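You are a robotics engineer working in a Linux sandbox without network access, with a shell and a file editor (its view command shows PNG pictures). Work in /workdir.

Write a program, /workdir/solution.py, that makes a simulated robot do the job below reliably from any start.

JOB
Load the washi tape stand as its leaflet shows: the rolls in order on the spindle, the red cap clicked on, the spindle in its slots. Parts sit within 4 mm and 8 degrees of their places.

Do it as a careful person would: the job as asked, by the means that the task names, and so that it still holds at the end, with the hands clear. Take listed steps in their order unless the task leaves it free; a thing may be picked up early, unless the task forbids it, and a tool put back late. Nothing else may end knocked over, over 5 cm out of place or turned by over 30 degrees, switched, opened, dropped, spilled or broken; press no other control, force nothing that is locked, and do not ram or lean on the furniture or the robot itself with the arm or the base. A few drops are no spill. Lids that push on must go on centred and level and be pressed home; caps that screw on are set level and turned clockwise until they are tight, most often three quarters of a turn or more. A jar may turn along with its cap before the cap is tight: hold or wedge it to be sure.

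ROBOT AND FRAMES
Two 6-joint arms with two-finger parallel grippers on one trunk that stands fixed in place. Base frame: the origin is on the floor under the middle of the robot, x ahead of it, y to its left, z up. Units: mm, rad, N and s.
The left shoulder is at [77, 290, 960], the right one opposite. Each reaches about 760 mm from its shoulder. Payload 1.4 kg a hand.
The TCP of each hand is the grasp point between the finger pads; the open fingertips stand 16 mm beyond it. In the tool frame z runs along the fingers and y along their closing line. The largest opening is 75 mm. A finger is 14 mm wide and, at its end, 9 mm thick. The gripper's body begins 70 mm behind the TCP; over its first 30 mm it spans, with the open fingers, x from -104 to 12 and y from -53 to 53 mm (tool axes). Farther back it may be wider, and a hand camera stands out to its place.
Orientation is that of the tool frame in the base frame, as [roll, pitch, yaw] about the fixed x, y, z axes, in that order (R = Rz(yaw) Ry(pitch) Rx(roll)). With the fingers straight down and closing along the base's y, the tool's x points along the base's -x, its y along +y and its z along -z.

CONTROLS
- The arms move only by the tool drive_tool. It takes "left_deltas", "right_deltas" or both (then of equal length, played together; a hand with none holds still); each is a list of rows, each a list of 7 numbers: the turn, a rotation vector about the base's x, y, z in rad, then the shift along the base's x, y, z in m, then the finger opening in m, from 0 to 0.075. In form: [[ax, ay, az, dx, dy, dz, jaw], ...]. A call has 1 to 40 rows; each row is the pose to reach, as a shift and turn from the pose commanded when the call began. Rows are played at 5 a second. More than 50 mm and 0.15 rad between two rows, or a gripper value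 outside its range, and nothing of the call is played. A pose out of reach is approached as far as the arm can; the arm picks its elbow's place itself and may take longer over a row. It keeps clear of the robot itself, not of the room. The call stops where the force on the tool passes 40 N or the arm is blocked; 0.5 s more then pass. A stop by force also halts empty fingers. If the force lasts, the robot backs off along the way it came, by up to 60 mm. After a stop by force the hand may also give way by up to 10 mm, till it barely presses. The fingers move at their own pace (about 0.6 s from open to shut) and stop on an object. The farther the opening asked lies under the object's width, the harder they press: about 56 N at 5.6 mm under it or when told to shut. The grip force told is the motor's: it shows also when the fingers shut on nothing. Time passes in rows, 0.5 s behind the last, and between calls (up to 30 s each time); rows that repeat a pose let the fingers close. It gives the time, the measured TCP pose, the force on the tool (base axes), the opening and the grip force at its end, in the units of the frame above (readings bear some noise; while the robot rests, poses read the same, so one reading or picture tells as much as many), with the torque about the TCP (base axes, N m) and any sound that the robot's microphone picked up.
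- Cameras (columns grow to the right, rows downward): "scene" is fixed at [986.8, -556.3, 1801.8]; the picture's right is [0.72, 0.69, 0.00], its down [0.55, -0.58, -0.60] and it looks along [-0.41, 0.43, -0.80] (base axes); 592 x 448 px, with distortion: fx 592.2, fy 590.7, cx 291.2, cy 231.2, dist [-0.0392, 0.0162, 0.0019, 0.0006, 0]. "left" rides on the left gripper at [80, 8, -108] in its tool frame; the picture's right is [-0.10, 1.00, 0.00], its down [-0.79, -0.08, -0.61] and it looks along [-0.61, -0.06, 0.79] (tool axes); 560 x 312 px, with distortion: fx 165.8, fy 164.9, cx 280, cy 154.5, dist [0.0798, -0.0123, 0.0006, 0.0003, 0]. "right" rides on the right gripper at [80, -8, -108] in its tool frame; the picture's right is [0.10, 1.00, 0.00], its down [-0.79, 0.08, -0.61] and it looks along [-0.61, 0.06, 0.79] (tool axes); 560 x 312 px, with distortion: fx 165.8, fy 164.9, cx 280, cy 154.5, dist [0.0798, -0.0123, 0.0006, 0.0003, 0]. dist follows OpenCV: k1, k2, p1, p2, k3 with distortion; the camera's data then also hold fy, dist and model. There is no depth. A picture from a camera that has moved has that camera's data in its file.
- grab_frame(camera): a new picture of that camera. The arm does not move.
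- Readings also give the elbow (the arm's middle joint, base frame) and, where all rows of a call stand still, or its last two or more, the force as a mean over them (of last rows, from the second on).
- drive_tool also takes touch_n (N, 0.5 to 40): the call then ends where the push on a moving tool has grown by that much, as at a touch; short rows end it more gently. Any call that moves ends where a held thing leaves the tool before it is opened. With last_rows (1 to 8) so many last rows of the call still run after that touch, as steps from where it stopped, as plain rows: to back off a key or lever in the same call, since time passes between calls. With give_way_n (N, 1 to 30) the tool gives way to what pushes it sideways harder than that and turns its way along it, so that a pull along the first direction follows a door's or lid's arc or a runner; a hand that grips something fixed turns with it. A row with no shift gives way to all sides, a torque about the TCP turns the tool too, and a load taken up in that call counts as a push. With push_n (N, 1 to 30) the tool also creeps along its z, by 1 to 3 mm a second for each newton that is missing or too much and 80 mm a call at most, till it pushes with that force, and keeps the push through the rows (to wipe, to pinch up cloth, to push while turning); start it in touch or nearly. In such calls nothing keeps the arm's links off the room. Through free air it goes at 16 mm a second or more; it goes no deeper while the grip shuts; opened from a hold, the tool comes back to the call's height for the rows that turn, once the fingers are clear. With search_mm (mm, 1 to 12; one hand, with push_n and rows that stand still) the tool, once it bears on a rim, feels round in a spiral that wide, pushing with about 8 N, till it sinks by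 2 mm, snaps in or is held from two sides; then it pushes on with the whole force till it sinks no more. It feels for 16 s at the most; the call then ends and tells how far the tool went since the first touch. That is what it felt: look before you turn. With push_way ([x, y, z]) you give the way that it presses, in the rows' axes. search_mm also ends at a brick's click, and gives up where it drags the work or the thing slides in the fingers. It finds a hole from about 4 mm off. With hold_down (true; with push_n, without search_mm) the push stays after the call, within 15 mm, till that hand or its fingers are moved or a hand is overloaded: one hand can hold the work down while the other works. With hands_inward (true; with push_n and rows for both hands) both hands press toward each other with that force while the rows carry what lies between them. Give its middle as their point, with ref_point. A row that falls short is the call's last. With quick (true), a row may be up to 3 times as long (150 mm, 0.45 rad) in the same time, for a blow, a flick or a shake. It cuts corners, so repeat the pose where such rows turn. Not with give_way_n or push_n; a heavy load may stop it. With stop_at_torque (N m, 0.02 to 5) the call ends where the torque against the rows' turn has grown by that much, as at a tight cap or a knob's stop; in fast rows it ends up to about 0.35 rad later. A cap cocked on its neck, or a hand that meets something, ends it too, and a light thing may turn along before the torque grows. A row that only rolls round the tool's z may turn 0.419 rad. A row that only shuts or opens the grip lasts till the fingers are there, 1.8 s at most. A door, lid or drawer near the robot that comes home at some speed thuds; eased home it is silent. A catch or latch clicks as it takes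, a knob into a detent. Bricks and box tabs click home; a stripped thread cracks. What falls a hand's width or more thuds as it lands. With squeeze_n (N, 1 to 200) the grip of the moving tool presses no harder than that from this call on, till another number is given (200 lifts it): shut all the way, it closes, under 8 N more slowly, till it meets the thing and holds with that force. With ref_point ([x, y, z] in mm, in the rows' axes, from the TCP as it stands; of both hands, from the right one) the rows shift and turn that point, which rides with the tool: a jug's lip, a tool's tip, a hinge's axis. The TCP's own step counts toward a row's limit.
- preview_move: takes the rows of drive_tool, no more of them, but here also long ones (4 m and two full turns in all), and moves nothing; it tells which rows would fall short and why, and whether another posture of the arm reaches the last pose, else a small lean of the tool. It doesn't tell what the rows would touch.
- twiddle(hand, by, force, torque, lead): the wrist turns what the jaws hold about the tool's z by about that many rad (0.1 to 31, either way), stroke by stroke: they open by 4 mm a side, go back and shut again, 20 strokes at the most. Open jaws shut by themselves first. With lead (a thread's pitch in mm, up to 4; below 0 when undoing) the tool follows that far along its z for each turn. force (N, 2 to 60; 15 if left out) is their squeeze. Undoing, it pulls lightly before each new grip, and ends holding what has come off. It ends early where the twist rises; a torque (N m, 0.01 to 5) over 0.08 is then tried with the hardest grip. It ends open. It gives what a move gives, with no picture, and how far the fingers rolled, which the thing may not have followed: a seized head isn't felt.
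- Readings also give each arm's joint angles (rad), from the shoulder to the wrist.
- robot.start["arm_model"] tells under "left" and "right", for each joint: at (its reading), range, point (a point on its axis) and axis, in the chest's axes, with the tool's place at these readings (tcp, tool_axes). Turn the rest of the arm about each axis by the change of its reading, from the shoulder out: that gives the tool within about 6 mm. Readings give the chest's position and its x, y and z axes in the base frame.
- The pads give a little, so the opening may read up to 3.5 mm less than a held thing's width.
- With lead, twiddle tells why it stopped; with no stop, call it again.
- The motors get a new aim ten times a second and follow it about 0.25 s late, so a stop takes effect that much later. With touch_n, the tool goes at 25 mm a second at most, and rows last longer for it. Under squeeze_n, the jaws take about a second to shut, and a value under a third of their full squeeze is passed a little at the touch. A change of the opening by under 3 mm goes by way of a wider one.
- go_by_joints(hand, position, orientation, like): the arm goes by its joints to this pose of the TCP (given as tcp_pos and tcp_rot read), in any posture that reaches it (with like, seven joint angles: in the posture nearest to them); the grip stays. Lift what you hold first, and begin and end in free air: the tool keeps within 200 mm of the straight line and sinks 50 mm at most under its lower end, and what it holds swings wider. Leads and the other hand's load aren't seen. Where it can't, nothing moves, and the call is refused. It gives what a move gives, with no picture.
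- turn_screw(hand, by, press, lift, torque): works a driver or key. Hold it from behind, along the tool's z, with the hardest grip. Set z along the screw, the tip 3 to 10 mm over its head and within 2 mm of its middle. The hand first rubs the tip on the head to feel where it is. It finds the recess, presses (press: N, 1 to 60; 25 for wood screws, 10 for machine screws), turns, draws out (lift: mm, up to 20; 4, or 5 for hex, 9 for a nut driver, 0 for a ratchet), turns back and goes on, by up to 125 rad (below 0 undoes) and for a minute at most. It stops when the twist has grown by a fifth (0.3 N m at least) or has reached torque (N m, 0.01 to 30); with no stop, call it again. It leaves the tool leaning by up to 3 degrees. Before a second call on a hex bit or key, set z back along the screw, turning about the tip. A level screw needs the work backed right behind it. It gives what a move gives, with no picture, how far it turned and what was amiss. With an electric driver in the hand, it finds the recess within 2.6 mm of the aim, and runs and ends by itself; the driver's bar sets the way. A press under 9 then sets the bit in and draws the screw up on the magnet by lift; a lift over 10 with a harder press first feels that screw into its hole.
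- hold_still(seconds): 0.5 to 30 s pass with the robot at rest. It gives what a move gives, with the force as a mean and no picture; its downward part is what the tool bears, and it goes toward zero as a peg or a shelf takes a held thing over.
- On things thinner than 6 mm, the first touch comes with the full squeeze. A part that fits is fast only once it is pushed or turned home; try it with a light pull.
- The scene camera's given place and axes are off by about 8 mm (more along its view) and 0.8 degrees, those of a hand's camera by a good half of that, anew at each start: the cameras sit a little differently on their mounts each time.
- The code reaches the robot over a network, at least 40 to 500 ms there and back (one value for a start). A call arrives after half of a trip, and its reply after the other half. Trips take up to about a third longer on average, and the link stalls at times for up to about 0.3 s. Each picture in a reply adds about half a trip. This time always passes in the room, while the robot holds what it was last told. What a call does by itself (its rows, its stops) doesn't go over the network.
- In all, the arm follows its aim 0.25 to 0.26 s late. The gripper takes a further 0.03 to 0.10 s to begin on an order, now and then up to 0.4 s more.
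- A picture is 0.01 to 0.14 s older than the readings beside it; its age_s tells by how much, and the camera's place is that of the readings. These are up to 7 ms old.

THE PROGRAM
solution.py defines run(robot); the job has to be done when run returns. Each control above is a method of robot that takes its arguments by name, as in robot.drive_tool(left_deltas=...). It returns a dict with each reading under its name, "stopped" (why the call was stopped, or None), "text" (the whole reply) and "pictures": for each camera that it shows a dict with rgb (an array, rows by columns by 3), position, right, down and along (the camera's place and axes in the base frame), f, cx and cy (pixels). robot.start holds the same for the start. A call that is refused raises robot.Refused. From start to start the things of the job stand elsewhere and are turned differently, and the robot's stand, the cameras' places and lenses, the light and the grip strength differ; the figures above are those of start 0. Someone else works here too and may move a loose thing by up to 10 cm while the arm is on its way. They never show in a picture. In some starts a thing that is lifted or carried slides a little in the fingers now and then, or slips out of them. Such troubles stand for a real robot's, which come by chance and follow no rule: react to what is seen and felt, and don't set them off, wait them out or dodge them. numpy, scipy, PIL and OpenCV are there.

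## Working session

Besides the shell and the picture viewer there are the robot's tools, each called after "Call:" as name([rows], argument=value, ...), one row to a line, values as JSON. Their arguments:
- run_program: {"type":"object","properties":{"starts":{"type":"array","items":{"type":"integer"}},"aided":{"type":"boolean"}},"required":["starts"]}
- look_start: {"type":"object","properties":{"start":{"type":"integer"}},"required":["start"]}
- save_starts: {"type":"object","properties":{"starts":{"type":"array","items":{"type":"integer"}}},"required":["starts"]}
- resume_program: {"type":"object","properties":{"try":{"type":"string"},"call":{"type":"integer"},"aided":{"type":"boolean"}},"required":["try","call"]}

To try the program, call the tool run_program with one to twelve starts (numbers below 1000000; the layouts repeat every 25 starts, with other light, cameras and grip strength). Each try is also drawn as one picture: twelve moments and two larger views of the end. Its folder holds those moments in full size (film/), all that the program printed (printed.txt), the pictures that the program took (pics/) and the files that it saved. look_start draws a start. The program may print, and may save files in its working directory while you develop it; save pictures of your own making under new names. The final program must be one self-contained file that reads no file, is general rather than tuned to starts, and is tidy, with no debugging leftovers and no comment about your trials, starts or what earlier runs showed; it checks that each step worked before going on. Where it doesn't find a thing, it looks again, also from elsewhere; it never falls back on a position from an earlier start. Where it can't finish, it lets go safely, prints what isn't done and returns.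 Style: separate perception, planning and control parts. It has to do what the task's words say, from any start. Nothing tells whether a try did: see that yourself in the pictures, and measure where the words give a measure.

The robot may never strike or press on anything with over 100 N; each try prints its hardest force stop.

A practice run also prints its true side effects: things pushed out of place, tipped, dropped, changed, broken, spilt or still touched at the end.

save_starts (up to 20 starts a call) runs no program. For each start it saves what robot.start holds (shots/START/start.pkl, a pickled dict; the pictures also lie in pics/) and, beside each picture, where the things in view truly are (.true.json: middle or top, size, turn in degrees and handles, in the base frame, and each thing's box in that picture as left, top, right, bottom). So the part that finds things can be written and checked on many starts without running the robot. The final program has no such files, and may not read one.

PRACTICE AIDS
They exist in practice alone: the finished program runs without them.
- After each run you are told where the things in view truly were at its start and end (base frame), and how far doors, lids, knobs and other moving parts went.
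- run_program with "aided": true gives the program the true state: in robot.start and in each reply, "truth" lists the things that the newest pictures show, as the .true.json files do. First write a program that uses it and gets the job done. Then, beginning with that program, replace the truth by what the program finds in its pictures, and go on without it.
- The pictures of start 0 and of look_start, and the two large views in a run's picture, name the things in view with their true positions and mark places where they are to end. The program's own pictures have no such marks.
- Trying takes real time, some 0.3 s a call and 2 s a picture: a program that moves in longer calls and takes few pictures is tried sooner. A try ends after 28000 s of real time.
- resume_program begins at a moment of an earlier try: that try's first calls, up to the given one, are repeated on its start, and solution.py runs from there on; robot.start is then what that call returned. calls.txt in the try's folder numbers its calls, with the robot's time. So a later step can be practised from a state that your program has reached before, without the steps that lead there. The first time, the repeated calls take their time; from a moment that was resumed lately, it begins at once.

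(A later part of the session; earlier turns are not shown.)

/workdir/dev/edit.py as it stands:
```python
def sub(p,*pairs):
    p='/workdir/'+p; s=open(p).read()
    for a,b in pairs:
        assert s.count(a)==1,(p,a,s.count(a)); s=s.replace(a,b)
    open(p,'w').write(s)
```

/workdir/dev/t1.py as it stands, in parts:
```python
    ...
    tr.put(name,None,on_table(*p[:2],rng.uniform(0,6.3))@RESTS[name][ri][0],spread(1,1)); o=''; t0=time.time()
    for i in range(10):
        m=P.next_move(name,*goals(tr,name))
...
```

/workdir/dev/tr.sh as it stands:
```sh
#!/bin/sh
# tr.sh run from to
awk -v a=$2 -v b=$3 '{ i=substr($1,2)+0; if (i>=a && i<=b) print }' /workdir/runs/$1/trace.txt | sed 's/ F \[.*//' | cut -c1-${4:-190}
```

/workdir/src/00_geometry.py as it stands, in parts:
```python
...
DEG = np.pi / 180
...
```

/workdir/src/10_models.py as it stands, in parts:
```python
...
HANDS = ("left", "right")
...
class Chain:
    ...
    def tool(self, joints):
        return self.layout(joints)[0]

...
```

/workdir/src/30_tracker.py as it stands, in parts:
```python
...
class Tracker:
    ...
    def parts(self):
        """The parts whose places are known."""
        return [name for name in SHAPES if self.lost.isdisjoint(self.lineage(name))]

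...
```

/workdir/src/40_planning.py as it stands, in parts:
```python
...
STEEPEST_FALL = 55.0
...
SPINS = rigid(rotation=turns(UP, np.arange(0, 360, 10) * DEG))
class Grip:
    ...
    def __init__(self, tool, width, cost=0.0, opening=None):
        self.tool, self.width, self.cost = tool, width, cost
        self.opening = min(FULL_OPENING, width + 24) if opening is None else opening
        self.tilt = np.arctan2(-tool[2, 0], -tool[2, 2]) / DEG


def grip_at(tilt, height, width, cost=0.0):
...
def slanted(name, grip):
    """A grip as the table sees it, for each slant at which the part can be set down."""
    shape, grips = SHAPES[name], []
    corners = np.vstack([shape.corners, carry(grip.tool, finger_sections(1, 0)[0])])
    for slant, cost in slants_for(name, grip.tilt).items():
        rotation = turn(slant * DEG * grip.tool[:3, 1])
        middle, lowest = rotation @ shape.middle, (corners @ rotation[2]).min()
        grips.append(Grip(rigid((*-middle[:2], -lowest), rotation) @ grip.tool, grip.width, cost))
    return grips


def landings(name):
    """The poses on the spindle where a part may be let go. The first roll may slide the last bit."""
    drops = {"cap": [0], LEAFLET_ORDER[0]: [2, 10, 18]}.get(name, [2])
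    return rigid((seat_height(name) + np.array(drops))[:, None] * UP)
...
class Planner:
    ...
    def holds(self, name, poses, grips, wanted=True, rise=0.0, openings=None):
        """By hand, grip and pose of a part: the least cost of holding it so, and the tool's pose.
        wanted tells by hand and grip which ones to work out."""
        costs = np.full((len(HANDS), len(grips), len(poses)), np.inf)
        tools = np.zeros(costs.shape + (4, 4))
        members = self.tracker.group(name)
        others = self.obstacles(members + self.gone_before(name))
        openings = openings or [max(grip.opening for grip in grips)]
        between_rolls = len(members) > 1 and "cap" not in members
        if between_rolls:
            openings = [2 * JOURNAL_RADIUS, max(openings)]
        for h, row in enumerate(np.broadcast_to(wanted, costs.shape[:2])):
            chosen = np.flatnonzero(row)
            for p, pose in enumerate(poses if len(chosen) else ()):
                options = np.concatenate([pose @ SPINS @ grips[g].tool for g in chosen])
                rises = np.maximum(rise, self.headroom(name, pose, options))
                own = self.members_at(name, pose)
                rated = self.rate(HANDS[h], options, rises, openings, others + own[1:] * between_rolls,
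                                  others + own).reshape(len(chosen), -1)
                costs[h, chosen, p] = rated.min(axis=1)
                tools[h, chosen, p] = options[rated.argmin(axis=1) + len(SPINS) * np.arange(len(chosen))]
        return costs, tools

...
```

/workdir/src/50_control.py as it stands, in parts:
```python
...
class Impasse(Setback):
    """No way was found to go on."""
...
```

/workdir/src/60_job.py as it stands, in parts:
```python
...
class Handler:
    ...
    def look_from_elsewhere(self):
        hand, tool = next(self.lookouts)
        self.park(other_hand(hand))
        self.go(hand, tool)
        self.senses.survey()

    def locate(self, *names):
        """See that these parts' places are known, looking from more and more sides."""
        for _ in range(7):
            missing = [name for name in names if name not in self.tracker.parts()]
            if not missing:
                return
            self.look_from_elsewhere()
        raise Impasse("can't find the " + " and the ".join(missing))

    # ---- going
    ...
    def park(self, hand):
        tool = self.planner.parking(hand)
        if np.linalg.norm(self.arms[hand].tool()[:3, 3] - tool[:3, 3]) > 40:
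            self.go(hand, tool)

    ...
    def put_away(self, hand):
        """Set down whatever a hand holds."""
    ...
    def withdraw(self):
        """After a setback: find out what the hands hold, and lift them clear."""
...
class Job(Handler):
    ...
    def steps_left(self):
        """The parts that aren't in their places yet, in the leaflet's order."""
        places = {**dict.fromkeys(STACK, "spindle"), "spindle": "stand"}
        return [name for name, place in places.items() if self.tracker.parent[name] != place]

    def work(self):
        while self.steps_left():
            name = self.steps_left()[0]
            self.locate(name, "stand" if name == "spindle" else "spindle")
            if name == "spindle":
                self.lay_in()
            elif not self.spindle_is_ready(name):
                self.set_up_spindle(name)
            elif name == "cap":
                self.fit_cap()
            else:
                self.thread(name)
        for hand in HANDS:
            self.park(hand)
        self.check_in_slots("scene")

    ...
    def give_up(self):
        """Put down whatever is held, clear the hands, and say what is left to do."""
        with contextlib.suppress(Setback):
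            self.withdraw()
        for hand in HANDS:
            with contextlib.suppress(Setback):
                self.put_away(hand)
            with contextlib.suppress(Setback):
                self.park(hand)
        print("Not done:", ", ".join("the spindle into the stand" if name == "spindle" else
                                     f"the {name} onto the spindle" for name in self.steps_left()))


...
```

```bash
cd /workdir/dev && python3 - <<'E'
from edit import sub
sub('src/40_planning.py',
('''        self.tilt = np.arctan2(-tool[2, 0], -tool[2, 2]) / DEG
''','''        self.tilt = np.arctan2(-tool[2, 0], -tool[2, 2]) / DEG
        self.spin_costs = np.zeros(len(SPINS))
'''),
('''    """A grip as the table sees it, for each slant at which the part can be set down."""
''','''    """A grip as the table sees it, for each slant at which the part can be set down. A part that
    is laid down should point its top at the robot, from where it can be stood up."""
'''),
('''grip.width, cost))
    return grips


def landings''','''grip.width, cost))
        if abs(slant) > STEEPEST_FALL:
            grips[-1].spin_costs = 5 * np.maximum(0, 0.4 + SPINS[:, 0, :3] @ rotation[:, 2])
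    return grips


def landings'''),
('''                costs[h, chosen, p] = rated.min(axis=1)
''','''                rated += [grips[g].spin_costs for g in chosen]
                costs[h, chosen, p] = rated.min(axis=1)
'''))
E
sed -i 's/range(10)/range(7)/' t1.py
(timeout 575 python3 t1.py 1 > /tmp/q1.txt 2>&1 & timeout 575 python3 t1.py 2 > /tmp/q2.txt 2>&1; wait); cat /tmp/q1.txt /tmp/q2.txt | grep -v array
```

```text
11 1 [ 522. -154.] room 9  pick13.2r-140w40 down113 pick4.5l-70w40 down46 pick0.1r20w28 OK 32s
12 2 [386. -19.] room 5  pick4.1l80w28 down30 pick0.0l12w28 OK 23s
2 1 [552. 121.] room 6  pick13.0l-140w40 down113 pick4.2l80w28 down30 pick0.1l20w28 OK 26s
0 2 [421.   2.] room 27  pick4.3r90w28 down40 pick0.0l12w28 OK 25s
22 1 [342.  57.] room 60  pick12.1l-140w40 down113 pick4.1l80w28 down30 pick0.1r20w28 OK 42s
5 2 [ 376. -143.] room 60  pick5.0r-70w40 down46 pick0.0r20w28 OK 29s
23 1 [367. 184.] room 60  pick14.7l-140w40 down113 pick8.5l92w40 down42 pick2.8r35w28 OK 27s
6 2 [308. 141.] room 60  pick3.3l80w28 down30 pick0.0l12w28 OK 16s
11 1 [465. -83.] room 9  pick12.1l-140w40 down113 pick5.2r92w40 down42 pick0.1r12w28 OK 28s
16 2 [344.  81.] room 9  pick14.8l-125w40 down113 pick4.7r-70w40 down46 pick0.0l12w28 OK 49s
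13 1 [517.  -8.] room 6  pick12.7r-140w40 down113 pick7.5r-70w40 down46 pick0.5l20w28 OK 52s
20 2 [550.  25.] room 60  pick12.1l140w28 down113 pick5.2r-70w40 down46 pick0.1r12w28 OK 34s
21 1 [332.  25.] room 15  pick12.2r-140w40 down113 pick4.6l-70w40 down46 pick0.0l12w28 OK 44s
21 2 [424. 102.] room 41  pick5.1l100w28 down50 pick0.0l12w28 OK 22s
20 1 [469. -50.] room 60  pick12.4l-140w40 down113 pick5.2r-70w40 down46 pick0.1r12w28 OK 36s
6 2 [355. 102.] room 60  pick4.6l-70w40 down46 pick0.0l12w28 OK 18s
5 1 [441. -40.] room 19  pick12.4l-140w40 down113 pick3.8l80w28 down30 pick0.0r20w28 OK 41s
16 2 [325. 104.] room 37  pick3.5l80w28 down30 pick0.0l12w28 OK 40s
9 1 [453.  90.] room 60  pick12.3l-140w40 down113 pick12.3l-100w40 down113 pick4.6l-70w40 down46 pick0.0l12w28 66s
9 2 [365.  58.] room 33  pick4.2r80w28 down30 pick0.0r12w28 OK 19s
14 1 [551. 259.] room 23  pick12.9l-140w40 down113 pick8.9r-70w40 down46 pick0.9l28w28 OK 20s
17 2 [ 470. -147.] room 60  pick12.4r-100w40 down113 pick3.7l80w28 down30 pick0.0r20w28 OK 44s
15 1 [612.  72.] room 6  FAIL 0s
8 2 [345.  91.] room 8  pick13.4l150w40 down113 pick4.9r-70w40 down46 pick0.0r12w28 OK 54s
11 1 [617. -87.] room 60  pick13.7r-140w40 down113 pick4.5l-70w40 down46 pick0.1r20w28 OK 33s
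9 2 [444.  72.] room 40  pick12.3l-125w40 down113 pick5.8l-70w40 down46 pick0.0l12w28 OK 29s
3 1 [368. 206.] room 60  pick12.0l-140w40 down113 pick4.6l-70w40 down46 pick0.0l12w28 OK 29s
2 2 [553. 128.] room 4  pick4.2l80w28 down30 pick0.1l20w28 OK 18s
```

```bash
cd /workdir/dev && python3 - <<'E'
from edit import sub
sub('src/60_job.py',
('''    def locate(self, *names):
        """See that these parts' places are known, looking from more and more sides."""
        for _ in range(7):
            missing = [name for name in names if name not in self.tracker.parts()]
            if not missing:
                return
            self.look_from_elsewhere()
        raise Impasse("can't find the " + " and the ".join(missing))
''','''    def locate_parts(self):
        """See that all parts' places are known, looking from more and more sides."""
        for _ in range(4):
            if self.tracker.lost:
                self.look_from_elsewhere()
        if self.tracker.lost:
            raise Impasse("can't find the " + " and the ".join(sorted(self.tracker.lost)))
'''),
('''            name = self.steps_left()[0]
            self.locate(name, "stand" if name == "spindle" else "spindle")
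''','''            name = self.steps_left()[0]
'''),
('''        while self.steps_left():
''','''        self.locate_parts()
        while self.steps_left():
'''),
('''        with contextlib.suppress(Setback):
            self.withdraw()
        for hand in HANDS:
            with contextlib.suppress(Setback):
                self.put_away(hand)
            with contextlib.suppress(Setback):
                self.park(hand)
''','''        for act, hand in itertools.product((self.put_away, self.put_away, self.park), HANDS):
            with contextlib.suppress(Setback):
                self.withdraw()
                act(hand)
'''))
E
cd ../runs; grep -H "SETBACK" 01[89]_*/trace.txt 02*/trace.txt | grep -v -E "injected|moved|no way|find|halfway|out of reach" | sed 's/trace.txt://' | cut -c1-170
```

```text
018_start7/[160] SETBACK the spindle did not go into the slots
018_start7/[177] SETBACK the spindle did not go into the slots
018_start7/[191] SETBACK the spindle did not go into the slots
018_start7/[209] SETBACK the spindle did not go into the slots
018_start7/[225] SETBACK the spindle did not go into the slots
018_start7/[242] SETBACK the spindle did not go into the slots
018_start9/[193] SETBACK the spindle did not go into the slots
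018_start9/[215] SETBACK the spindle did not go into the slots
018_start9/[233] SETBACK the spindle did not go into the slots
019_start10/[39] SETBACK the left arm did not get there: stopped in row 10 (left hand): the held thing left the tool; the commanded pose is now the measured one
019_start14/[141] SETBACK the cap did not go over the peg
019_start14/[192] SETBACK the spindle did not go into the slots
019_start2/[21] SETBACK the yellow roll did not go over the spindle
019_start2/[154] SETBACK the cap did not go over the peg
019_start4/[131] SETBACK the fingers did not close on the cap
019_start4/[163] SETBACK the cap did not go over the peg
019_start6/[147] SETBACK the spindle did not go into the slots
019_start6/[161] SETBACK the spindle did not go into the slots
019_start6/[182] SETBACK the spindle did not go into the slots
021_start45/[50] SETBACK the left arm did not get there: the fingers won't come down round the teal
021_start45/[70] SETBACK the left arm did not get there: the fingers won't come down round the teal
021_start45/[90] SETBACK the left arm did not get there: the fingers won't come down round the teal
021_start45/[110] SETBACK the left arm did not get there: the fingers won't come down round the teal
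021_start45/[131] SETBACK the right arm did not get there: the fingers won't come down round the teal
021_start45/[151] SETBACK the right arm did not get there: the fingers won't come down round the teal
021_start45/[171] SETBACK the right arm did not get there: the fingers won't come down round the teal
021_start45/[193] SETBACK the left arm did not get there: the fingers won't come down round the teal
021_start45/[214] SETBACK the left arm did not get there: the fingers won't come down round the teal
021_start45/[234] SETBACK the right arm did not get there: the fingers won't come down round the teal
021_start45/[254] SETBACK the right arm did not get there: the fingers won't come down round the teal
021_start45/[268] SETBACK the teal is not where it should be
021_start45/[280] SETBACK the teal is not where it should be
021_start45/[294] SETBACK the teal is not where it should be
021_start45/[307] SETBACK the teal is not where it should be
021_start45/[324] SETBACK the teal is not where it should be
021_start45/[470] SETBACK the right arm did not get there: stopped in row 8 (right hand): the held thing left the tool; the commanded pose is now the measured one
021_start50/[96] SETBACK the blue did not go over the spindle
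021_start65/[153] SETBACK the blue did not go over the spindle
021_start65/[209] SETBACK the cap did not go over the spindle
021_start67/[55] SETBACK the teal did not go over the spindle
022_start45/[64] SETBACK the left arm did not get there: the fingers won't come down round the teal
022_start45/[166] SETBACK the fingers did not close on the cap
023_start0/[154] SETBACK the cap is not where it should be
023_start0/[166] SETBACK the cap is not where it should be
023_start0/[179] SETBACK the cap is not where it should be
023_start0/[191] SETBACK the cap is not where it should be
023_start0/[203] SETBACK the cap is not where it should be
023_start0/[215] SETBACK the cap is not where it should be
023_start10/[13] SETBACK the left arm did not get there: stopped in row 40 (left hand): the held thing left the tool; the commanded pose is now the measured one
023_start8/[149] SETBACK the spindle is not where it should be
023_start8/[157] SETBACK the spindle is not where it should be
023_start8/[165] SETBACK the spindle is not where it should be
023_start8/[172] SETBACK the spindle is not where it should be
023_start8/[179] SETBACK the spindle is not where it should be
024_start11/[26] SETBACK the yellow did not go over the spindle
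024_start14/[33] SETBACK the left arm did not get there: the fingers won't come down round the yellow
024_start14/[72] SETBACK the yellow did not go over the spindle
024_start2/[186] SETBACK the cap is not where it should be
024_start2/[192] SETBACK the left arm did not get there: stopped in row 10 (left hand): the held thing left the tool; the commanded pose is now the measured one
024_start2/[234] SETBACK no place found to set the cap down
024_start3/[115] SETBACK the left arm did not get there: stopped in row 31 (left hand): the held thing left the tool; the commanded pose is now the measured one
```

```bash
cd /workdir/dev && ./tr.sh 024_start11 12 27 200; echo; ./tr.sh 024_start14 55 73 200; echo; ./tr.sh 021_start67 44 56 200
```

```text
[12]   look left  sp83 ye76 te77 | yellow-spindle [163.7 160.5 -30.2] tilt 1 grip 50 [ 8. -0. 16.] TRUE [168. 156. -29.] tilt 1/0
[12] PLAN yellow deliver 0.0 left 50 [672.  61. 746.] [ 509. -100.  765.] 
[13]   travel left 3 [503. -96. 890.] miss [-1.  -1.1 -3.2] [ 0.1  0.2 -0.3]
[15]   look left  sp93 ye70 te14!0.1 | yellow-spindle [-3.4 -2.2 93.4] tilt 2 grip 48 [11.  0. 17.] TRUE [-1. -4. 93.] tilt 3/0
[15]   look scene st84 sp92 ca94 ye97 te97 bl80 | yellow-spindle [-2.  -3.1 92.7] tilt 2 grip 48 [10.  0. 18.] TRUE [-1. -4. 93.] tilt 3/0
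[18]   settle miss [0.6 0.7 0.6] [-0.   0.1  0.1]
[19]   look left  sp91 ye67 te65!0.1 | yellow-spindle [ 0.7  1.7 66.5] tilt 1 grip 47 [11. -0. 17.] TRUE [ 2.  1. 67.] tilt 1/0
[22]   settle miss [ 0.3 -1.4  0.5] [ 0.   0.1 -0.1]
[23]   look left  sp93 ye60 te37!0.1 | yellow-spindle [ 0.1 -1.2 65.3] tilt 0 grip 46 [11. -0. 17.] TRUE [ 2. -2. 65.] tilt 0/0
[24]   glide miss [ 0.8 -1.6  4.6] [-0.4 -0.6  0.1]
[25]   glide miss [ 2.8 -3.3  6.9] [-0.9 -1.  -0.1]
[26]   look left  sp88 ye62 te58!0.1 | yellow-spindle [ 2.7 -3.3 46.2] tilt 1 grip 46 [11. -0. 17.] TRUE [ 2. -2. 46.] tilt 1/4
[26] SETBACK the yellow did not go over the spindle

[55]   glide miss [ 4.1 -5.4  3.2] [-1.2 -0.7 -0.8]
[56]   look left  sp77 ye83
[57]   glide miss [-1.  -0.6 -4.7] [-0.2  0.3 -0.2]
[58]   glide miss [1.4 1.9 1.3] [ 0.7 -0.3  0.1]
[59]   look left  sp85 ye79
[60]   jaw 0 46.2
[61]   glide miss [ 1.6 -1.7 -2.5] [-0.3  0.2 -0.3]
[62]   look left  sp97 ye81 | yellow-spindle [-13.1 -67.9 -24. ] tilt 1 grip 42 [11. -0. 19.] TRUE [-14. -68. -23.] tilt 1/0
[62] PLAN yellow deliver 0.1 left 42 [610. 250. 752.] [623. 318. 765.] 
[63]   travel left 3 [619. 316. 892.] miss [-0.4 -3.3 -6.4] [-1.1  0.9 -0.4]
[65]   look left  st75 sp97 ye77 bl74 | yellow-spindle [-1.2 -2.  94. ] tilt 2 grip 42 [11. -1. 18.] TRUE [-2. -2. 95.] tilt 2/0
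[65]   look scene st73 sp94 ca90 ye95 te90 pi92 bl60 | yellow-spindle [-1.2 -2.1 94. ] tilt 2 grip 42 [11. -1. 18.] TRUE [-2. -2. 95.] tilt 2/0
[68]   settle miss [-0.7 -1.  -0.4] [-0.1  0.2 -0.3]
[69]   look left  st77 sp95 ye75 bl70 | yellow-spindle [-0.6  0.4 64.6] tilt 0 grip 42 [11. -1. 18.] TRUE [-1.  1. 65.] tilt 0/0
[70]   glide miss [0.9 1.5 3.1] [ 0.1 -0.6  0.3]
[71]   glide miss [4.5 1.2 8.2] [ 0.1 -1.5 -0.1]
[72]   look left  st74 sp73 ye76 bl71 | yellow-spindle [ 5.1  0.8 46.8] tilt 2 grip 42 [11. -1. 18.] TRUE [ 3.  2. 47.] tilt 1/3
[72] SETBACK the yellow did not go over the spindle

[44]   look right st89 ca94 te89 pi87 | teal-spindle [-201.7 -122.3  -15.2] tilt 0 grip 12 [ 5.  0. 24.] TRUE [-201. -124.  -15.] tilt 0/0
[44] PLAN teal deliver 0.4 right 12 [ 302. -180.  756.] [504. -58. 764.]
[45]   travel right 3 [503. -57. 888.] miss [0.  1.2 3.2] [ 0.2 -0.3  0. ]
[47]   look right st87 sp84 ca78 ye92 te92 pi97 | teal-spindle [-1.   3.9 91.6] tilt 1 grip 12 [ 4. -0. 25.] TRUE [-1.  4. 93.] tilt 1/0
[47]   look scene st76 sp67 ca87 ye88 te77 pi67 bl74 | teal-spindle [-1.   3.9 91.8] tilt 1 grip 12 [ 4. -0. 24.] TRUE [-1.  4. 93.] tilt 1/0
[50]   settle miss [-0.2  1.2  1.5] [ 0.1 -0.4  0. ]
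[51]   look right st87 sp62 ca84 ye89 te92 pi97 | teal-spindle [ 0.1  0.5 71.3] tilt 1 grip 12 [ 4. -0. 24.] TRUE [ 0.  1. 72.] tilt 0/0
[52]   glide miss [1.3 1.  7. ] [ 0.5 -0.8  0. ]
[53]   look right st88 sp47 ca88 ye96 te95 pi96 | teal-spindle [ 2.1  2.2 55.5] tilt 0 grip 12 [ 4. -0. 25.] TRUE [ 1.  2. 57.] tilt 1/0
[54]   glide miss [2.7 2.  9.4] [ 0.4 -1.  -0.1]
[55]   look right st90 sp43 ca88 ye97 te93 pi97 | teal-spindle [ 3.   2.7 53.8] tilt 1 grip 12 [ 4. -0. 25.] TRUE [ 2.  2. 55.] tilt 1/0
[55] SETBACK the teal did not go over the spindle
```

```bash
cd /workdir && ls && wc -l src/*.py && cat build.sh && cat dev/faults.py && cat dev/wrap.py
```

```text
build.sh
dev
pics
runs
shots
solution.py
src
src_bak1
src_bak2
src_bak3
src_bak4
src_bak5
start0
   218 src/00_geometry.py
   218 src/10_models.py
   329 src/20_vision.py
   508 src/30_tracker.py
   477 src/40_planning.py
   178 src/50_control.py
   394 src/60_job.py
  2322 total
#!/bin/sh
# ./build.sh dev  -> with logging wrapper ; ./build.sh faults "{layout:[(kind,part,..)]}" ; ./build.sh -> clean final program
cd /workdir && cat src/*.py > solution.py
[ -n "$1" ] && cat dev/wrap.py >> solution.py
[ "$1" = faults ] && cat dev/faults.py dev/layouts.txt >> solution.py && echo "_PLAN=$2" >> solution.py
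python3 -c "compile(open('solution.py').read(),'s','exec')" && wc -l solution.py

# ---- FAULT INJECTION (dev only). _PLAN: spindle xy of the layout -> list of faults
def _layout(robot):
    c=[t for t in robot.start['truth'] if t['name']=='tape spindle'][0]['centre']
    return min(_LAYOUTS,key=lambda k:np.hypot(_LAYOUTS[k][0]-c[0],_LAYOUTS[k][1]-c[1]))
_TODO=[]
_travel0=Arm.travel
def _travel(arm,corners):
    load=arm.tracker.load(arm.hand)
    if _TODO and _TODO[0][0]=='drop' and _TODO[0][1]==load:
        _,_,share=_TODO.pop(0); x=share*(len(corners)-1); i=min(int(x),len(corners)-2)
        _travel0(arm,np.vstack([corners[:i+1],corners[i]+(x-i)*(corners[i+1]-corners[i])]))
        _t('FAULT drop',load,arm.tracker.pose(load)[:3,3].round())
        arm.set_jaw(arm.opening+12); arm.set_jaw(0)
        raise Stuck(arm.hand,'injected drop')
    _travel0(arm,corners)
Arm.travel=_travel
_pick0=Handler.pick
def _pick(job,name,move):
    P=job.planner
    if _TODO and _TODO[0][0]=='knock' and _TODO[0][1]==name:
        _TODO.pop(0); sp=job.tracker.pose('spindle')[:3,3]; d=unit((np.array([470,0,0])-sp)*(1,1,0)); o=P.obstacles(); best=(np.inf,)
        for hand in HANDS:
            for tilt in (20,35,50):
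                tools=rigid(sp-40*d+108*UP)@SPINS@rigid(rotation=turn(-tilt*DEG*Y)@DOWN)
                c=P.rate(hand,tools,np.full(36,50),[0],o,o)+P.rate(hand,shifted(tools,75*d),np.full(36,50),[0],[],[])
                if c.min()<best[0]: best=(c.min(),hand,tools[c.argmin()])
        _,hand,tool=best; arm=job.arms[hand]; job.park(other_hand(hand)); arm.jaw=0
        job.go(hand,shifted(tool,40*UP)); arm.glide(tool); arm.glide(shifted(tool,75*d),6); arm.rise(50); arm.set_jaw(75)
        _t('FAULT knock'); raise Setback('injected knock')
    _pick0(job,name,move)
    if _TODO and _TODO[0][0]=='turn' and _TODO[0][1]==name:
        _,_,angle,heading=_TODO.pop(0); arm=job.arms[move.hand]; tr=job.tracker
        held=tr.pose(name,arm.hand); o=P.obstacles()
        def options():
            for an in (angle,angle-15,angle-30,angle-45):
              for up in (0,20,45):
                for spot in P.spots(name)[:2]:
                  for hd in heading+np.array([0,40,-40,80,-80,120,-120,160,-160]):
                    goal=rigid(spot[:3,3]+UP*(SHAPES[name].radius+5+up),turn(hd*DEG*UP)@turn(an*DEG*Y))
                    tools=goal@rigid(-SHAPES[name].middle)@SPINS@inverse(held)
                    c=P.rate(arm.hand,tools,np.full(36,25),[70],o,o)
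                    if c.min()<4: yield tools[c.argmin()],(an,up,hd,c.min())
        tool,info=next(options(),(None,None))
        if tool is None: return _t('FAULT turn impossible')
        job.go(arm.hand,shifted(tool,30*UP)); arm.glide(tool)
        _t('FAULT turn',name,info); arm.set_jaw(arm.opening+14); arm.rise(60); arm.set_jaw(0)
        raise Stuck(arm.hand,'injected drop')
Handler.pick=_pick
_run1=run
def run(robot):
    _TODO.extend(_PLAN.get(_layout(robot),[])); _run1(robot)


# ---- DEV WRAPPER (not part of the final program)
import pickle as _pk, time as _tm, traceback as _tb
np.set_printoptions(suppress=True, linewidth=200, precision=1)
_SH={'tape stand':'stand','tape spindle':'spindle','yellow washi tape roll':'yellow','teal washi tape roll':'teal','pink washi tape roll':'pink','blue washi tape roll':'blue','spindle cap':'cap'}
_LOG=[]; _TR=[]; _G={}
def _t(*a): _TR.append(f"[{len(_LOG)-1}] "+' '.join(str(x) for x in a))
def _pack(o):
    o=dict(o); o['pictures']={c:{**p,'rgb':cv2.imencode('.png',np.asarray(p['rgb']))[1]} for c,p in (o.get('pictures') or {}).items()}; return o
class _Robot:
    def __init__(s,r): s.r=r; s.start=r.start; s.Refused=r.Refused; _LOG.append(('start',{},_pack(r.start)))
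    def __getattr__(s,n):
        def f(**k):
            o=getattr(s.r,n)(**k); _LOG.append((n,k,_pack(o))); _G['last']=o
            if 'left_force' in o: _G['arm']=o
            odd={a:b for a,b in o.items() if not(a.startswith(('left_','right_','chest','left joints','right joints')) or a in('t','text','pictures','truth','stopped','taken','stops so far') or a.startswith('stopped in'))}
            if odd or o.get('stopped'): _t('   ODD',n,o.get('stopped'),odd)
            return o
        return f
def _wrap(cls,name,before=None,after=None):
    if not hasattr(cls,name): return
    f=getattr(cls,name)
    def g(self,*a,**k):
        if before: before(self,*a,**k)
        r=f(self,*a,**k)
        if after: after(self,r,*a,**k)
        return r
    setattr(cls,name,g)
def _miss(arm,tool):
    now=arm.tool(); return f"miss {now[:3,3]-tool[:3,3]} {np.degrees(rotvec_of(now[:3,:3]@tool[:3,:3].T))} F {_G['arm'].get(arm.hand+'_force')}"
_ST=[]
def _follow(v,r):
    _ST.append((max(j for j in range(len(_LOG)) if v.source in _LOG[j][2]['pictures']),v.source,v.tracker.snapshot(),dict(v.tracker.joints),dict(v.tracker.openings),set(v.seen)))
    tr=v.tracker; s=' '.join(f"{n[:2]}{m.quality*100:.0f}"+('' if n in v.seen else f'!{m.in_view:.1f}') for n,m in v.matches.items() if m.in_view>.05)
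    if not s: return
    T={_SH[t['name']]:t for t in _G.get('last',{}).get('truth',[]) or [] if t['name'] in _SH}
    held=[n for n in tr.parts() if tr.parent[n] in HANDS]
    for n in held:
        b='stand' if n=='spindle' else 'spindle'
        if b not in tr.parts(): continue
        mid=lambda k: carry(tr.pose(k),[0,0,SHAPES[k].middle[2]])
        s+=f" | {n}-{b} {mid(n)-mid(b)} tilt {np.degrees(angle_between(tr.pose(n)[:3,2],UP)):.0f} grip {Grip(tr.pose(tr.holder(n),n),0).tilt:.0f} {tr.pose(n,tr.holder(n))[:3,3].round()}"
        if n in T and b in T: s+=f" TRUE {np.array(T[n]['centre'])-T[b]['centre']} tilt {T[n].get('tilt')}/{T[b].get('tilt')}"
    _t('  look',v.camera[:5],s)
def _state(se,r,*a):
    tr=se.tracker; _t('SURVEY',' '.join(f"{n[:2]}{tuple(int(x) for x in carry(tr.pose(n),SHAPES[n].middle))}"+('' if tr.is_upright(n) else f'/{np.degrees(angle_between(tr.pose(n)[:3,2],UP)):.0f}') for n in tr.parts() if tr.parent[n] is None),'lost',tr.lost or '')
_wrap(View,'follow_all',after=_follow)
_wrap(View,'_retry',after=lambda v,r,f,*a,**k:_t('  retry',f,sorted(v.seen)))
_wrap(Senses,'survey',after=_state)
_wrap(Senses,'_find',after=lambda se,r,n,v:len(_LOG)>1 and _t('  find',n,r,se.tracker.pose(n)[:3,3].round(),'tilt',round(angle_between(se.tracker.pose(n)[:3,2],UP)/DEG)))
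_wrap(Arm,'settle',after=lambda a,r,tool,*x,**k:_t('  settle',_miss(a,tool)))
_wrap(Arm,'glide',after=lambda a,r,tool,*x,**k:_t('  glide',_miss(a,tool)))
_wrap(Arm,'press',after=lambda a,r,tool,f,*x,**k:_t('  press',f,_miss(a,tool),a.sounds))
_wrap(Arm,'travel',after=lambda a,r,c:_t('  travel',a.hand,len(c),a.tool()[:3,3].round(),_miss(a,a.chain.tool(c[-1]))))
_wrap(Arm,'set_jaw',after=lambda a,r,o:_t('  jaw',round(o),a.opening))
_wrap(Planner,'next_move',after=lambda p,m,n,*a,**k:_t('PLAN',n,m.action,f'{m.cost:.1f}',m.hand,m.grip and round(m.grip.tilt),p.tracker.pose(n)[:3,3].round(),'' if m.part is None else m.part[:3,3].round(),'' if m.pull is None else (m.pull.round(),Grip(m.grip.tool,0).tool[2,:3].round(2))))
_wrap(Setback,'__init__',after=lambda s,r,*a:_t('SETBACK',*a))
_real_run=run
def run(robot):
    t0=_tm.time(); c0=_tm.process_time()
    try: _real_run(_Robot(robot))
    except Exception as e:
        _t(_tb.format_exc()); print('EXC',repr(e),_tb.format_exc()[-300:])
    finally:
        print('calls',len(_LOG),'pics',sum(n=='grab_frame' for n,_,_ in _LOG),'real %.0f cpu %.0f'%(_tm.time()-t0,_tm.process_time()-c0),'t',max(o.get('t',0) for _,_,o in _LOG))
        open('trace.txt','w').write('\n'.join(_TR)+'\n'); _pk.dump(_LOG,open('log.pkl','wb')); _pk.dump([(a,b,(c[0].astype('f4'),*c[1:]),*d) for a,b,c,*d in _ST],open('states.pkl','wb'))
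```

```bash
cd /workdir && cat src/60_job.py
```

```text
# ======================================================================================
# The job
# ======================================================================================

class Handler:
    """The basic acts: looking, going, picking up and letting go, each one checked."""

    def __init__(self, robot):
        chains = {hand: Chain(robot.start, hand) for hand in HANDS}
        self.senses = Senses(robot, chains)
        self.tracker = self.senses.tracker
        self.planner = Planner(self.tracker, self.senses.ground)
        self.arms = {hand: Arm(robot, hand, self.tracker) for hand in HANDS}
        self.lookouts = itertools.cycle(self.planner.lookouts())
        self.last_move = None

    # ---- looking

    def look(self, *sources):
        """The parts that new pictures show where they should be."""
        seen = self.senses.look(*sources)
        if self.senses.displaced:
            raise Setback("the " + " and the ".join(sorted(self.senses.displaced)) + " moved")
        return seen

    def unseen(self, names, *sources):
        """Those of these parts that neither these cameras nor the scene camera show in place."""
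        for cameras in (sources, ("scene",)):
            seen = self.look(*cameras)
            names = [name for name in names if seen.isdisjoint(self.tracker.group(name))]
            if not names or "scene" in cameras:
                return names

    def expect(self, names, *sources):
        for name in self.unseen(names, *sources):
            raise Setback(f"the {name} is not where it should be")

    def look_from_elsewhere(self):
        hand, tool = next(self.lookouts)
        self.park(other_hand(hand))
        self.go(hand, tool)
        self.senses.survey()

    def locate_parts(self):
        """See that all parts' places are known, looking from more and more sides."""
        for _ in range(4):
            if self.tracker.lost:
                self.look_from_elsewhere()
        if self.tracker.lost:
            raise Impasse("can't find the " + " and the ".join(sorted(self.tracker.lost)))

    # ---- going

    def go(self, hand, tool):
        arm = self.arms[hand]
        arm.anchor()
        way = self.planner.way(hand, tool, max(arm.opening, arm.jaw))
        if way is None:
            raise Stuck(hand, "it is out of reach")
        arm.travel(way)

    def park(self, hand):
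        tool = self.planner.parking(hand)
        if np.linalg.norm(self.arms[hand].tool()[:3, 3] - tool[:3, 3]) > 40:
            self.go(hand, tool)

    def aim(self, name, move):
        """A move's tool pose, corrected by where the hand's camera now shows the part."""
        self.expect([name], move.hand)
        return aligned(move.tool, move.part, self.tracker.pose(name))

    def hover(self, name, move):
        """Bring the hand to rest right above the pose that it is to take on a part."""
        arm, rise = self.arms[move.hand], self.planner.headroom(name, move.part, move.tool)
        self.park(other_hand(move.hand))
        arm.jaw = move.grip.opening
        self.go(move.hand, shifted(move.tool, (rise + 15) * UP))
        arm.settle(shifted(self.aim(name, move), rise * UP), 1.5)

    def straddle(self, name, move):
        """Bring the open fingers down round a part."""
        self.hover(name, move)
        arm, tool = self.arms[move.hand], self.aim(name, move)
        for tolerance in (2.8, 3.6, 4.6):
            arm.descend(tool)
            self.tracker.loosen(name, spread_on_table(move.part, 1, 0))
            self.look(move.hand)
            tool = aligned(move.tool, move.part, self.tracker.pose(name))
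            if np.linalg.norm((tool - arm.tool())[:3, 3]) < tolerance:
                return
            arm.rise(20)
        raise Stuck(move.hand, f"the fingers won't come down round the {name}")

    def line_up(self, name, base, goal, height, tolerance):
        """Hold a part exactly so high over its goal, a pose on another part."""
        tracker, arm = self.tracker, self.arms[self.tracker.holder(name)]
        tracker.loosen(name, spread(2, 2))
        self.expect([name, base], arm.hand, "scene")
        tool = self.tool_for(name, base, goal, height)
        for attempt in range(5):
            arm.settle(tool, min(tolerance, 0.8))
            self.expect([name, base], arm.hand)
            tool = self.tool_for(name, base, goal, height)
            if np.linalg.norm((tool - arm.tool())[:2, 3]) < tolerance + 0.25 * attempt:
                return
        raise Stuck(arm.hand, f"the {name} won't line up with the {base}")

    def feed(self, name, goal, mouth, play):
        """Lower a lined-up part past the height where it goes over the spindle, in steps so
        short that it can't tip the spindle over by landing on it."""
        arm = self.arms[self.tracker.holder(name)]
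        for depth in (5, 9, 13, 17):
            arm.glide(self.tool_for(name, "spindle", goal, mouth - depth), 4)
            *aside, above = self.offset(name, "spindle", goal)
            if np.hypot(*aside) > play or above < mouth - 4.5:
                break
        self.expect([name, "spindle"], arm.hand)
        *aside, above = self.offset(name, "spindle", goal)
        if np.hypot(*aside) > play or above > mouth - 2.5:
            raise Setback(f"the {name} did not go over the spindle")

    def tool_for(self, name, base, goal, height=0.0):
        """The tool's pose that puts a held part so high over a pose on another part."""
        tracker = self.tracker
        return aligned(tracker.pose(tracker.holder(name)), tracker.pose(name),
                       shifted(tracker.pose(base) @ goal, height * UP))

    def offset(self, name, base, goal):
        """How far a part's middle is from where it would be at its goal, in the base's axes."""
        middle = (LOADED_LENGTH / 2 if name == "spindle" else SHAPES[name].middle[2]) * UP
        return carry(self.tracker.pose(name, base), middle) - carry(goal, middle)

    # ---- taking and leaving

    def pick(self, name, move):
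        tracker, arm = self.tracker, self.arms[move.hand]
        self.straddle(name, move)
        arm.set_jaw(0)
        if not -4.5 < arm.opening - move.grip.width < 2.5:
            raise Setback(f"the fingers did not close on the {name}")
        held = tracker.pose(name, arm.hand)
        if name in LEAFLET_ORDER and not -65 < Grip(inverse(held), 0).tilt < 115:
            held = held @ upside_down(name)
        pinch = carry(inverse(held), PAD)[2] * UP
        rotation = swing(held[:3, 2], unit(held[:3, 2] * (1, 0, 1))) @ held[:3, :3]
        centred = rigid(carry(held, pinch) * (1, 0, 1) - rotation @ pinch, rotation)
        tracker.put(name, arm.hand, centred, spread(2, 2))
        arm.weight = 0.2 * len(tracker.group(name))
        arm.rise(25, 8)
        tracker.unsettle_rolls(name)
        self.expect([name], arm.hand)

    def drag(self, name, move):
        """Bear lightly on a roll's rim and pull it nearer."""
        tracker, arm = self.tracker, self.arms[move.hand]
        self.hover(name, move)
        tool = self.aim(name, move)
        goal = shifted(tracker.pose(name), move.pull)
        tracker.put(name, None, goal, spread_on_table(goal, 20, 0))
        arm.glide(tool, 4, push=1.0)
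        arm.glide(shifted(tool, move.pull), 4, push=1.5)
        arm.rise(40, 8)
        self.expect([name], arm.hand)

    def release(self, name, parent, local, doubt, rise):
        """Let a part go, draw the hand up, and see that the part stayed."""
        arm = self.arms[self.tracker.holder(name)]
        self.tracker.put(name, parent, local, doubt)
        arm.weight = 0.0
        arm.set_jaw(arm.opening + LET_GO)
        arm.rise(rise)
        if self.unseen([name], arm.hand):
            self.tracker.lose(name)
            raise Setback(f"the {name} did not stay where it was put")

    def set_down(self, name, move):
        arm = self.arms[move.hand]
        self.go(move.hand, shifted(move.tool, 35 * UP))
        self.look(move.hand)
        arm.glide(self.tool_for(name, None, move.part, -0.5), 4)
        rest, slant = settled(name, move.part, np.eye(4)), angle_between(move.part[:3, 2], UP)
        self.release(name, None, rest, spread_on_table(rest, 4 + 10 * slant, 0),
                     self.planner.headroom(name, move.part, move.tool))
        if slant > STEEPEST_FALL * DEG:
            self.tracker.lose(name)
            raise Setback(f"the {name} is turned only halfway up")

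    def put_away(self, hand):
        """Set down whatever a hand holds."""
        load = self.tracker.load(hand)
        if load:
            move = self.planner.set_down(load, self.planner.spots(load))
            if not np.isfinite(move.cost):
                raise Impasse(f"no place found to set the {load} down")
            self.set_down(load, move)

    def fetch(self, name, base, goals, rise):
        """Get a part into a hand that can take it to one of these poses on another part or on
        the table. Returns the move that does that."""
        for hand in HANDS:
            if self.tracker.load(hand) != name:
                self.put_away(hand)
        acts = {"pick": self.pick, "drag": self.drag, "set down": self.set_down}
        for _ in range(10):
            move = self.planner.next_move(name, self.tracker.pose(base) @ np.array(goals), rise)
            if not np.isfinite(move.cost):
                break
            self.last_move = move
            if move.action == "deliver":
                self.park(other_hand(move.hand))
                return move
            acts[move.action](name, move)
        raise Impasse(f"no way found to take the {name} to its place")

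    def bring(self, name, base, goals, rise):
        """Carry a part to so high over one of these poses on another part. Returns that pose."""
        move = self.fetch(name, base, goals, rise)
        self.go(move.hand, shifted(move.tool, (rise + 7) * UP))
        return inverse(self.tracker.pose(base)) @ move.part

    def withdraw(self):
        """After a setback: find out what the hands hold, and lift them clear."""
        self.arms["left"].pause(1.5)
        for hand, arm in self.arms.items():
            load = self.tracker.load(hand)
            if load and arm.opening < 8:
                self.tracker.lose(load)
                arm.weight = 0.0
            if not self.tracker.load(hand) and arm.jaw == 0 and arm.opening > 3:
                arm.set_jaw(arm.opening + LET_GO)
            height = self.planner.clear_height(hand) - arm.tool()[2, 3]
            if height > 3:
                arm.rise(height)


class Job(Handler):
    """The leaflet's steps. After a setback the work goes on from whatever the cameras then show."""

    PATIENCE = 24

    def __init__(self, robot):
        super().__init__(robot)
        self.end_shifts = itertools.cycle((0, 1.8, -1.8))

    def run(self):
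        patience, trouble = self.PATIENCE, None
        while patience > 0:
            try:
                if trouble:
                    self.recover(trouble)
                self.work()
                print("Done: the rolls and the cap are on the spindle, and it lies in the stand.")
                return
            except Setback as setback:
                print("Setback:", setback)
                patience, trouble = patience - setback.gravity, setback
        self.give_up()

    def recover(self, trouble):
        self.withdraw()
        if self.last_move and not (self.tracker.lost or self.senses.displaced):
            self.planner.failures[self.last_move.hand].append(self.last_move.tool)
        self.last_move = None
        for name in self.tracker.parts():
            if self.tracker.parent[name] is None:
                self.tracker.loosen(name, spread_on_table(self.tracker.pose(name), 2, 1))
        self.senses.survey()
        if isinstance(trouble, Impasse):
            self.look_from_elsewhere()

    def steps_left(self):
        """The parts that aren't in their places yet, in the leaflet's order."""
        places = {**dict.fromkeys(STACK, "spindle"), "spindle": "stand"}
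        return [name for name, place in places.items() if self.tracker.parent[name] != place]

    def work(self):
        self.locate_parts()
        while self.steps_left():
            name = self.steps_left()[0]
            if name == "spindle":
                self.lay_in()
            elif not self.spindle_is_ready(name):
                self.set_up_spindle(name)
            elif name == "cap":
                self.fit_cap()
            else:
                self.thread(name)
        for hand in HANDS:
            self.park(hand)
        self.check_in_slots("scene")

    def spindle_is_ready(self, name):
        """Whether the spindle stands on the table where the arms can put this part on it."""
        return (self.tracker.is_upright("spindle") and not self.tracker.holder("spindle")
                and np.isfinite(self.planner.loading_cost(name, self.tracker.pose("spindle"))))

    def set_up_spindle(self, name):
        """Stand the spindle on a free place that the arms reach well."""
        spots = [spot for spot in self.planner.spots("spindle")
                 if self.planner.loading_cost(name, spot) < Planner.GOOD_ENOUGH]
        if not spots:
            raise Impasse("no place found to stand the spindle on")
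        self.set_down("spindle", self.fetch("spindle", None, spots, 30))

    def thread(self, roll):
        """Lower a roll over the standing spindle."""
        tracker, seat = self.tracker, seat_height(roll)
        goal = self.bring(roll, "spindle", landings(roll), lead_in(roll))
        arm, level = self.arms[tracker.holder(roll)], goal[2, 3]
        self.line_up(roll, "spindle", goal, PEG_TOP + 4 - level, 1.3)
        self.feed(roll, goal, BARREL_TOP - level, 4.5)
        arm.glide(self.tool_for(roll, "spindle", goal))
        tracker.loosen("spindle", spread_on_table(tracker.pose("spindle"), 2, 0))
        self.release(roll, "spindle", rigid(seat * UP), spread((1.5, 1.5, 0.5), 0.7), lead_in(roll) + 10)

    def fit_cap(self):
        """Set the cap over the peg and press it till it snaps on."""
        goal = self.bring("cap", "spindle", landings("cap"), lead_in("cap"))
        arm = self.arms[self.tracker.holder("cap")]
        self.line_up("cap", "spindle", goal, PEG_TOP + 4 - BARREL_TOP, 0.7)
        self.feed("cap", goal, PEG_TOP - BARREL_TOP - 1, 3)
        seated = shifted(arm.tool(), -self.offset("cap", "spindle", goal)[2] * UP)
        if not (self.press_home(arm, seated) or self.cap_holds(arm, seated)):
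            raise Setback("the cap did not click on")
        self.tracker.loosen("spindle", spread_on_table(self.tracker.pose("spindle"), 2, 0))
        self.release("cap", "spindle", goal, spread(0.5, 1), 35)

    @staticmethod
    def press_home(arm, seated):
        """Press harder and harder. Tells whether the cap was heard to snap on."""
        arm.sounds = ""
        with contextlib.suppress(Stuck):
            for force in (8, 12, 16, 20, 23):
                arm.press(seated, force)
                if "snap" in arm.sounds:
                    break
        arm.press(seated, 0)
        return "snap" in arm.sounds

    def cap_holds(self, arm, seated):
        """Lift the cap a little and see whether the spindle comes along."""
        tracker, standing = self.tracker, self.tracker.pose("spindle")
        arm.rise(11, 4)
        tracker.loosen("spindle", spread((2, 2, 10), 2))
        self.senses.look(arm.hand, "scene")
        holds = tracker.pose("cap", "spindle")[2, 3] < BARREL_TOP + 4
        tracker.put("spindle", None, standing, spread_on_table(standing, 3, 0))
        if holds:
            arm.glide(seated, 4)
        return holds

    def lay_in(self):
        """Lower the loaded spindle into the stand's slots, its flanges between the uprights.
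        Each further try aims a little toward one end or the other."""
        goal = self.bring("spindle", "stand", SLOT_POSES, 53)
        arm = self.arms[self.tracker.holder("spindle")]
        self.tracker.unsettle_rolls("spindle")
        aim = goal @ rigid(next(self.end_shifts) * UP)
        self.line_up("spindle", "stand", aim, 42, 1.2)
        for height in (14, -1):
            arm.glide(self.tool_for("spindle", "stand", aim, height), 4)
            self.tracker.loosen("spindle", spread(2, 2))
            self.expect(["spindle", "stand"], arm.hand)
            along, across, above = self.offset("spindle", "stand", goal)
            if abs(along) > 5 or abs(across) > 5 or above > height + 7:
                raise Setback("the spindle did not go into the slots")
        self.tracker.unsettle_rolls("spindle")
        self.release("spindle", "stand", goal, spread(3, 3), 60)
        self.check_in_slots(arm.hand, "scene")

    def check_in_slots(self, *sources):
        if self.unseen(["spindle"], *sources):
            self.tracker.lose("spindle")
            raise Setback("the spindle is gone from the stand")
        along, across, above = self.offset("spindle", "stand", SLOT_POSES[0])
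        slant = np.arccos(abs(self.tracker.pose("spindle", "stand")[0, 2]))
        if np.hypot(across, above) > 4 or slant > 5 * DEG:
            self.tracker.detach("spindle", spread(3, 3))
            raise Setback("the spindle does not lie in both slots")

    def give_up(self):
        """Put down whatever is held, clear the hands, and say what is left to do."""
        for act, hand in itertools.product((self.put_away, self.put_away, self.park), HANDS):
            with contextlib.suppress(Setback):
                self.withdraw()
                act(hand)
        print("Not done:", ", ".join("the spindle into the stand" if name == "spindle" else
                                     f"the {name} onto the spindle" for name in self.steps_left()))


def run(robot):
    Job(robot).run()
```

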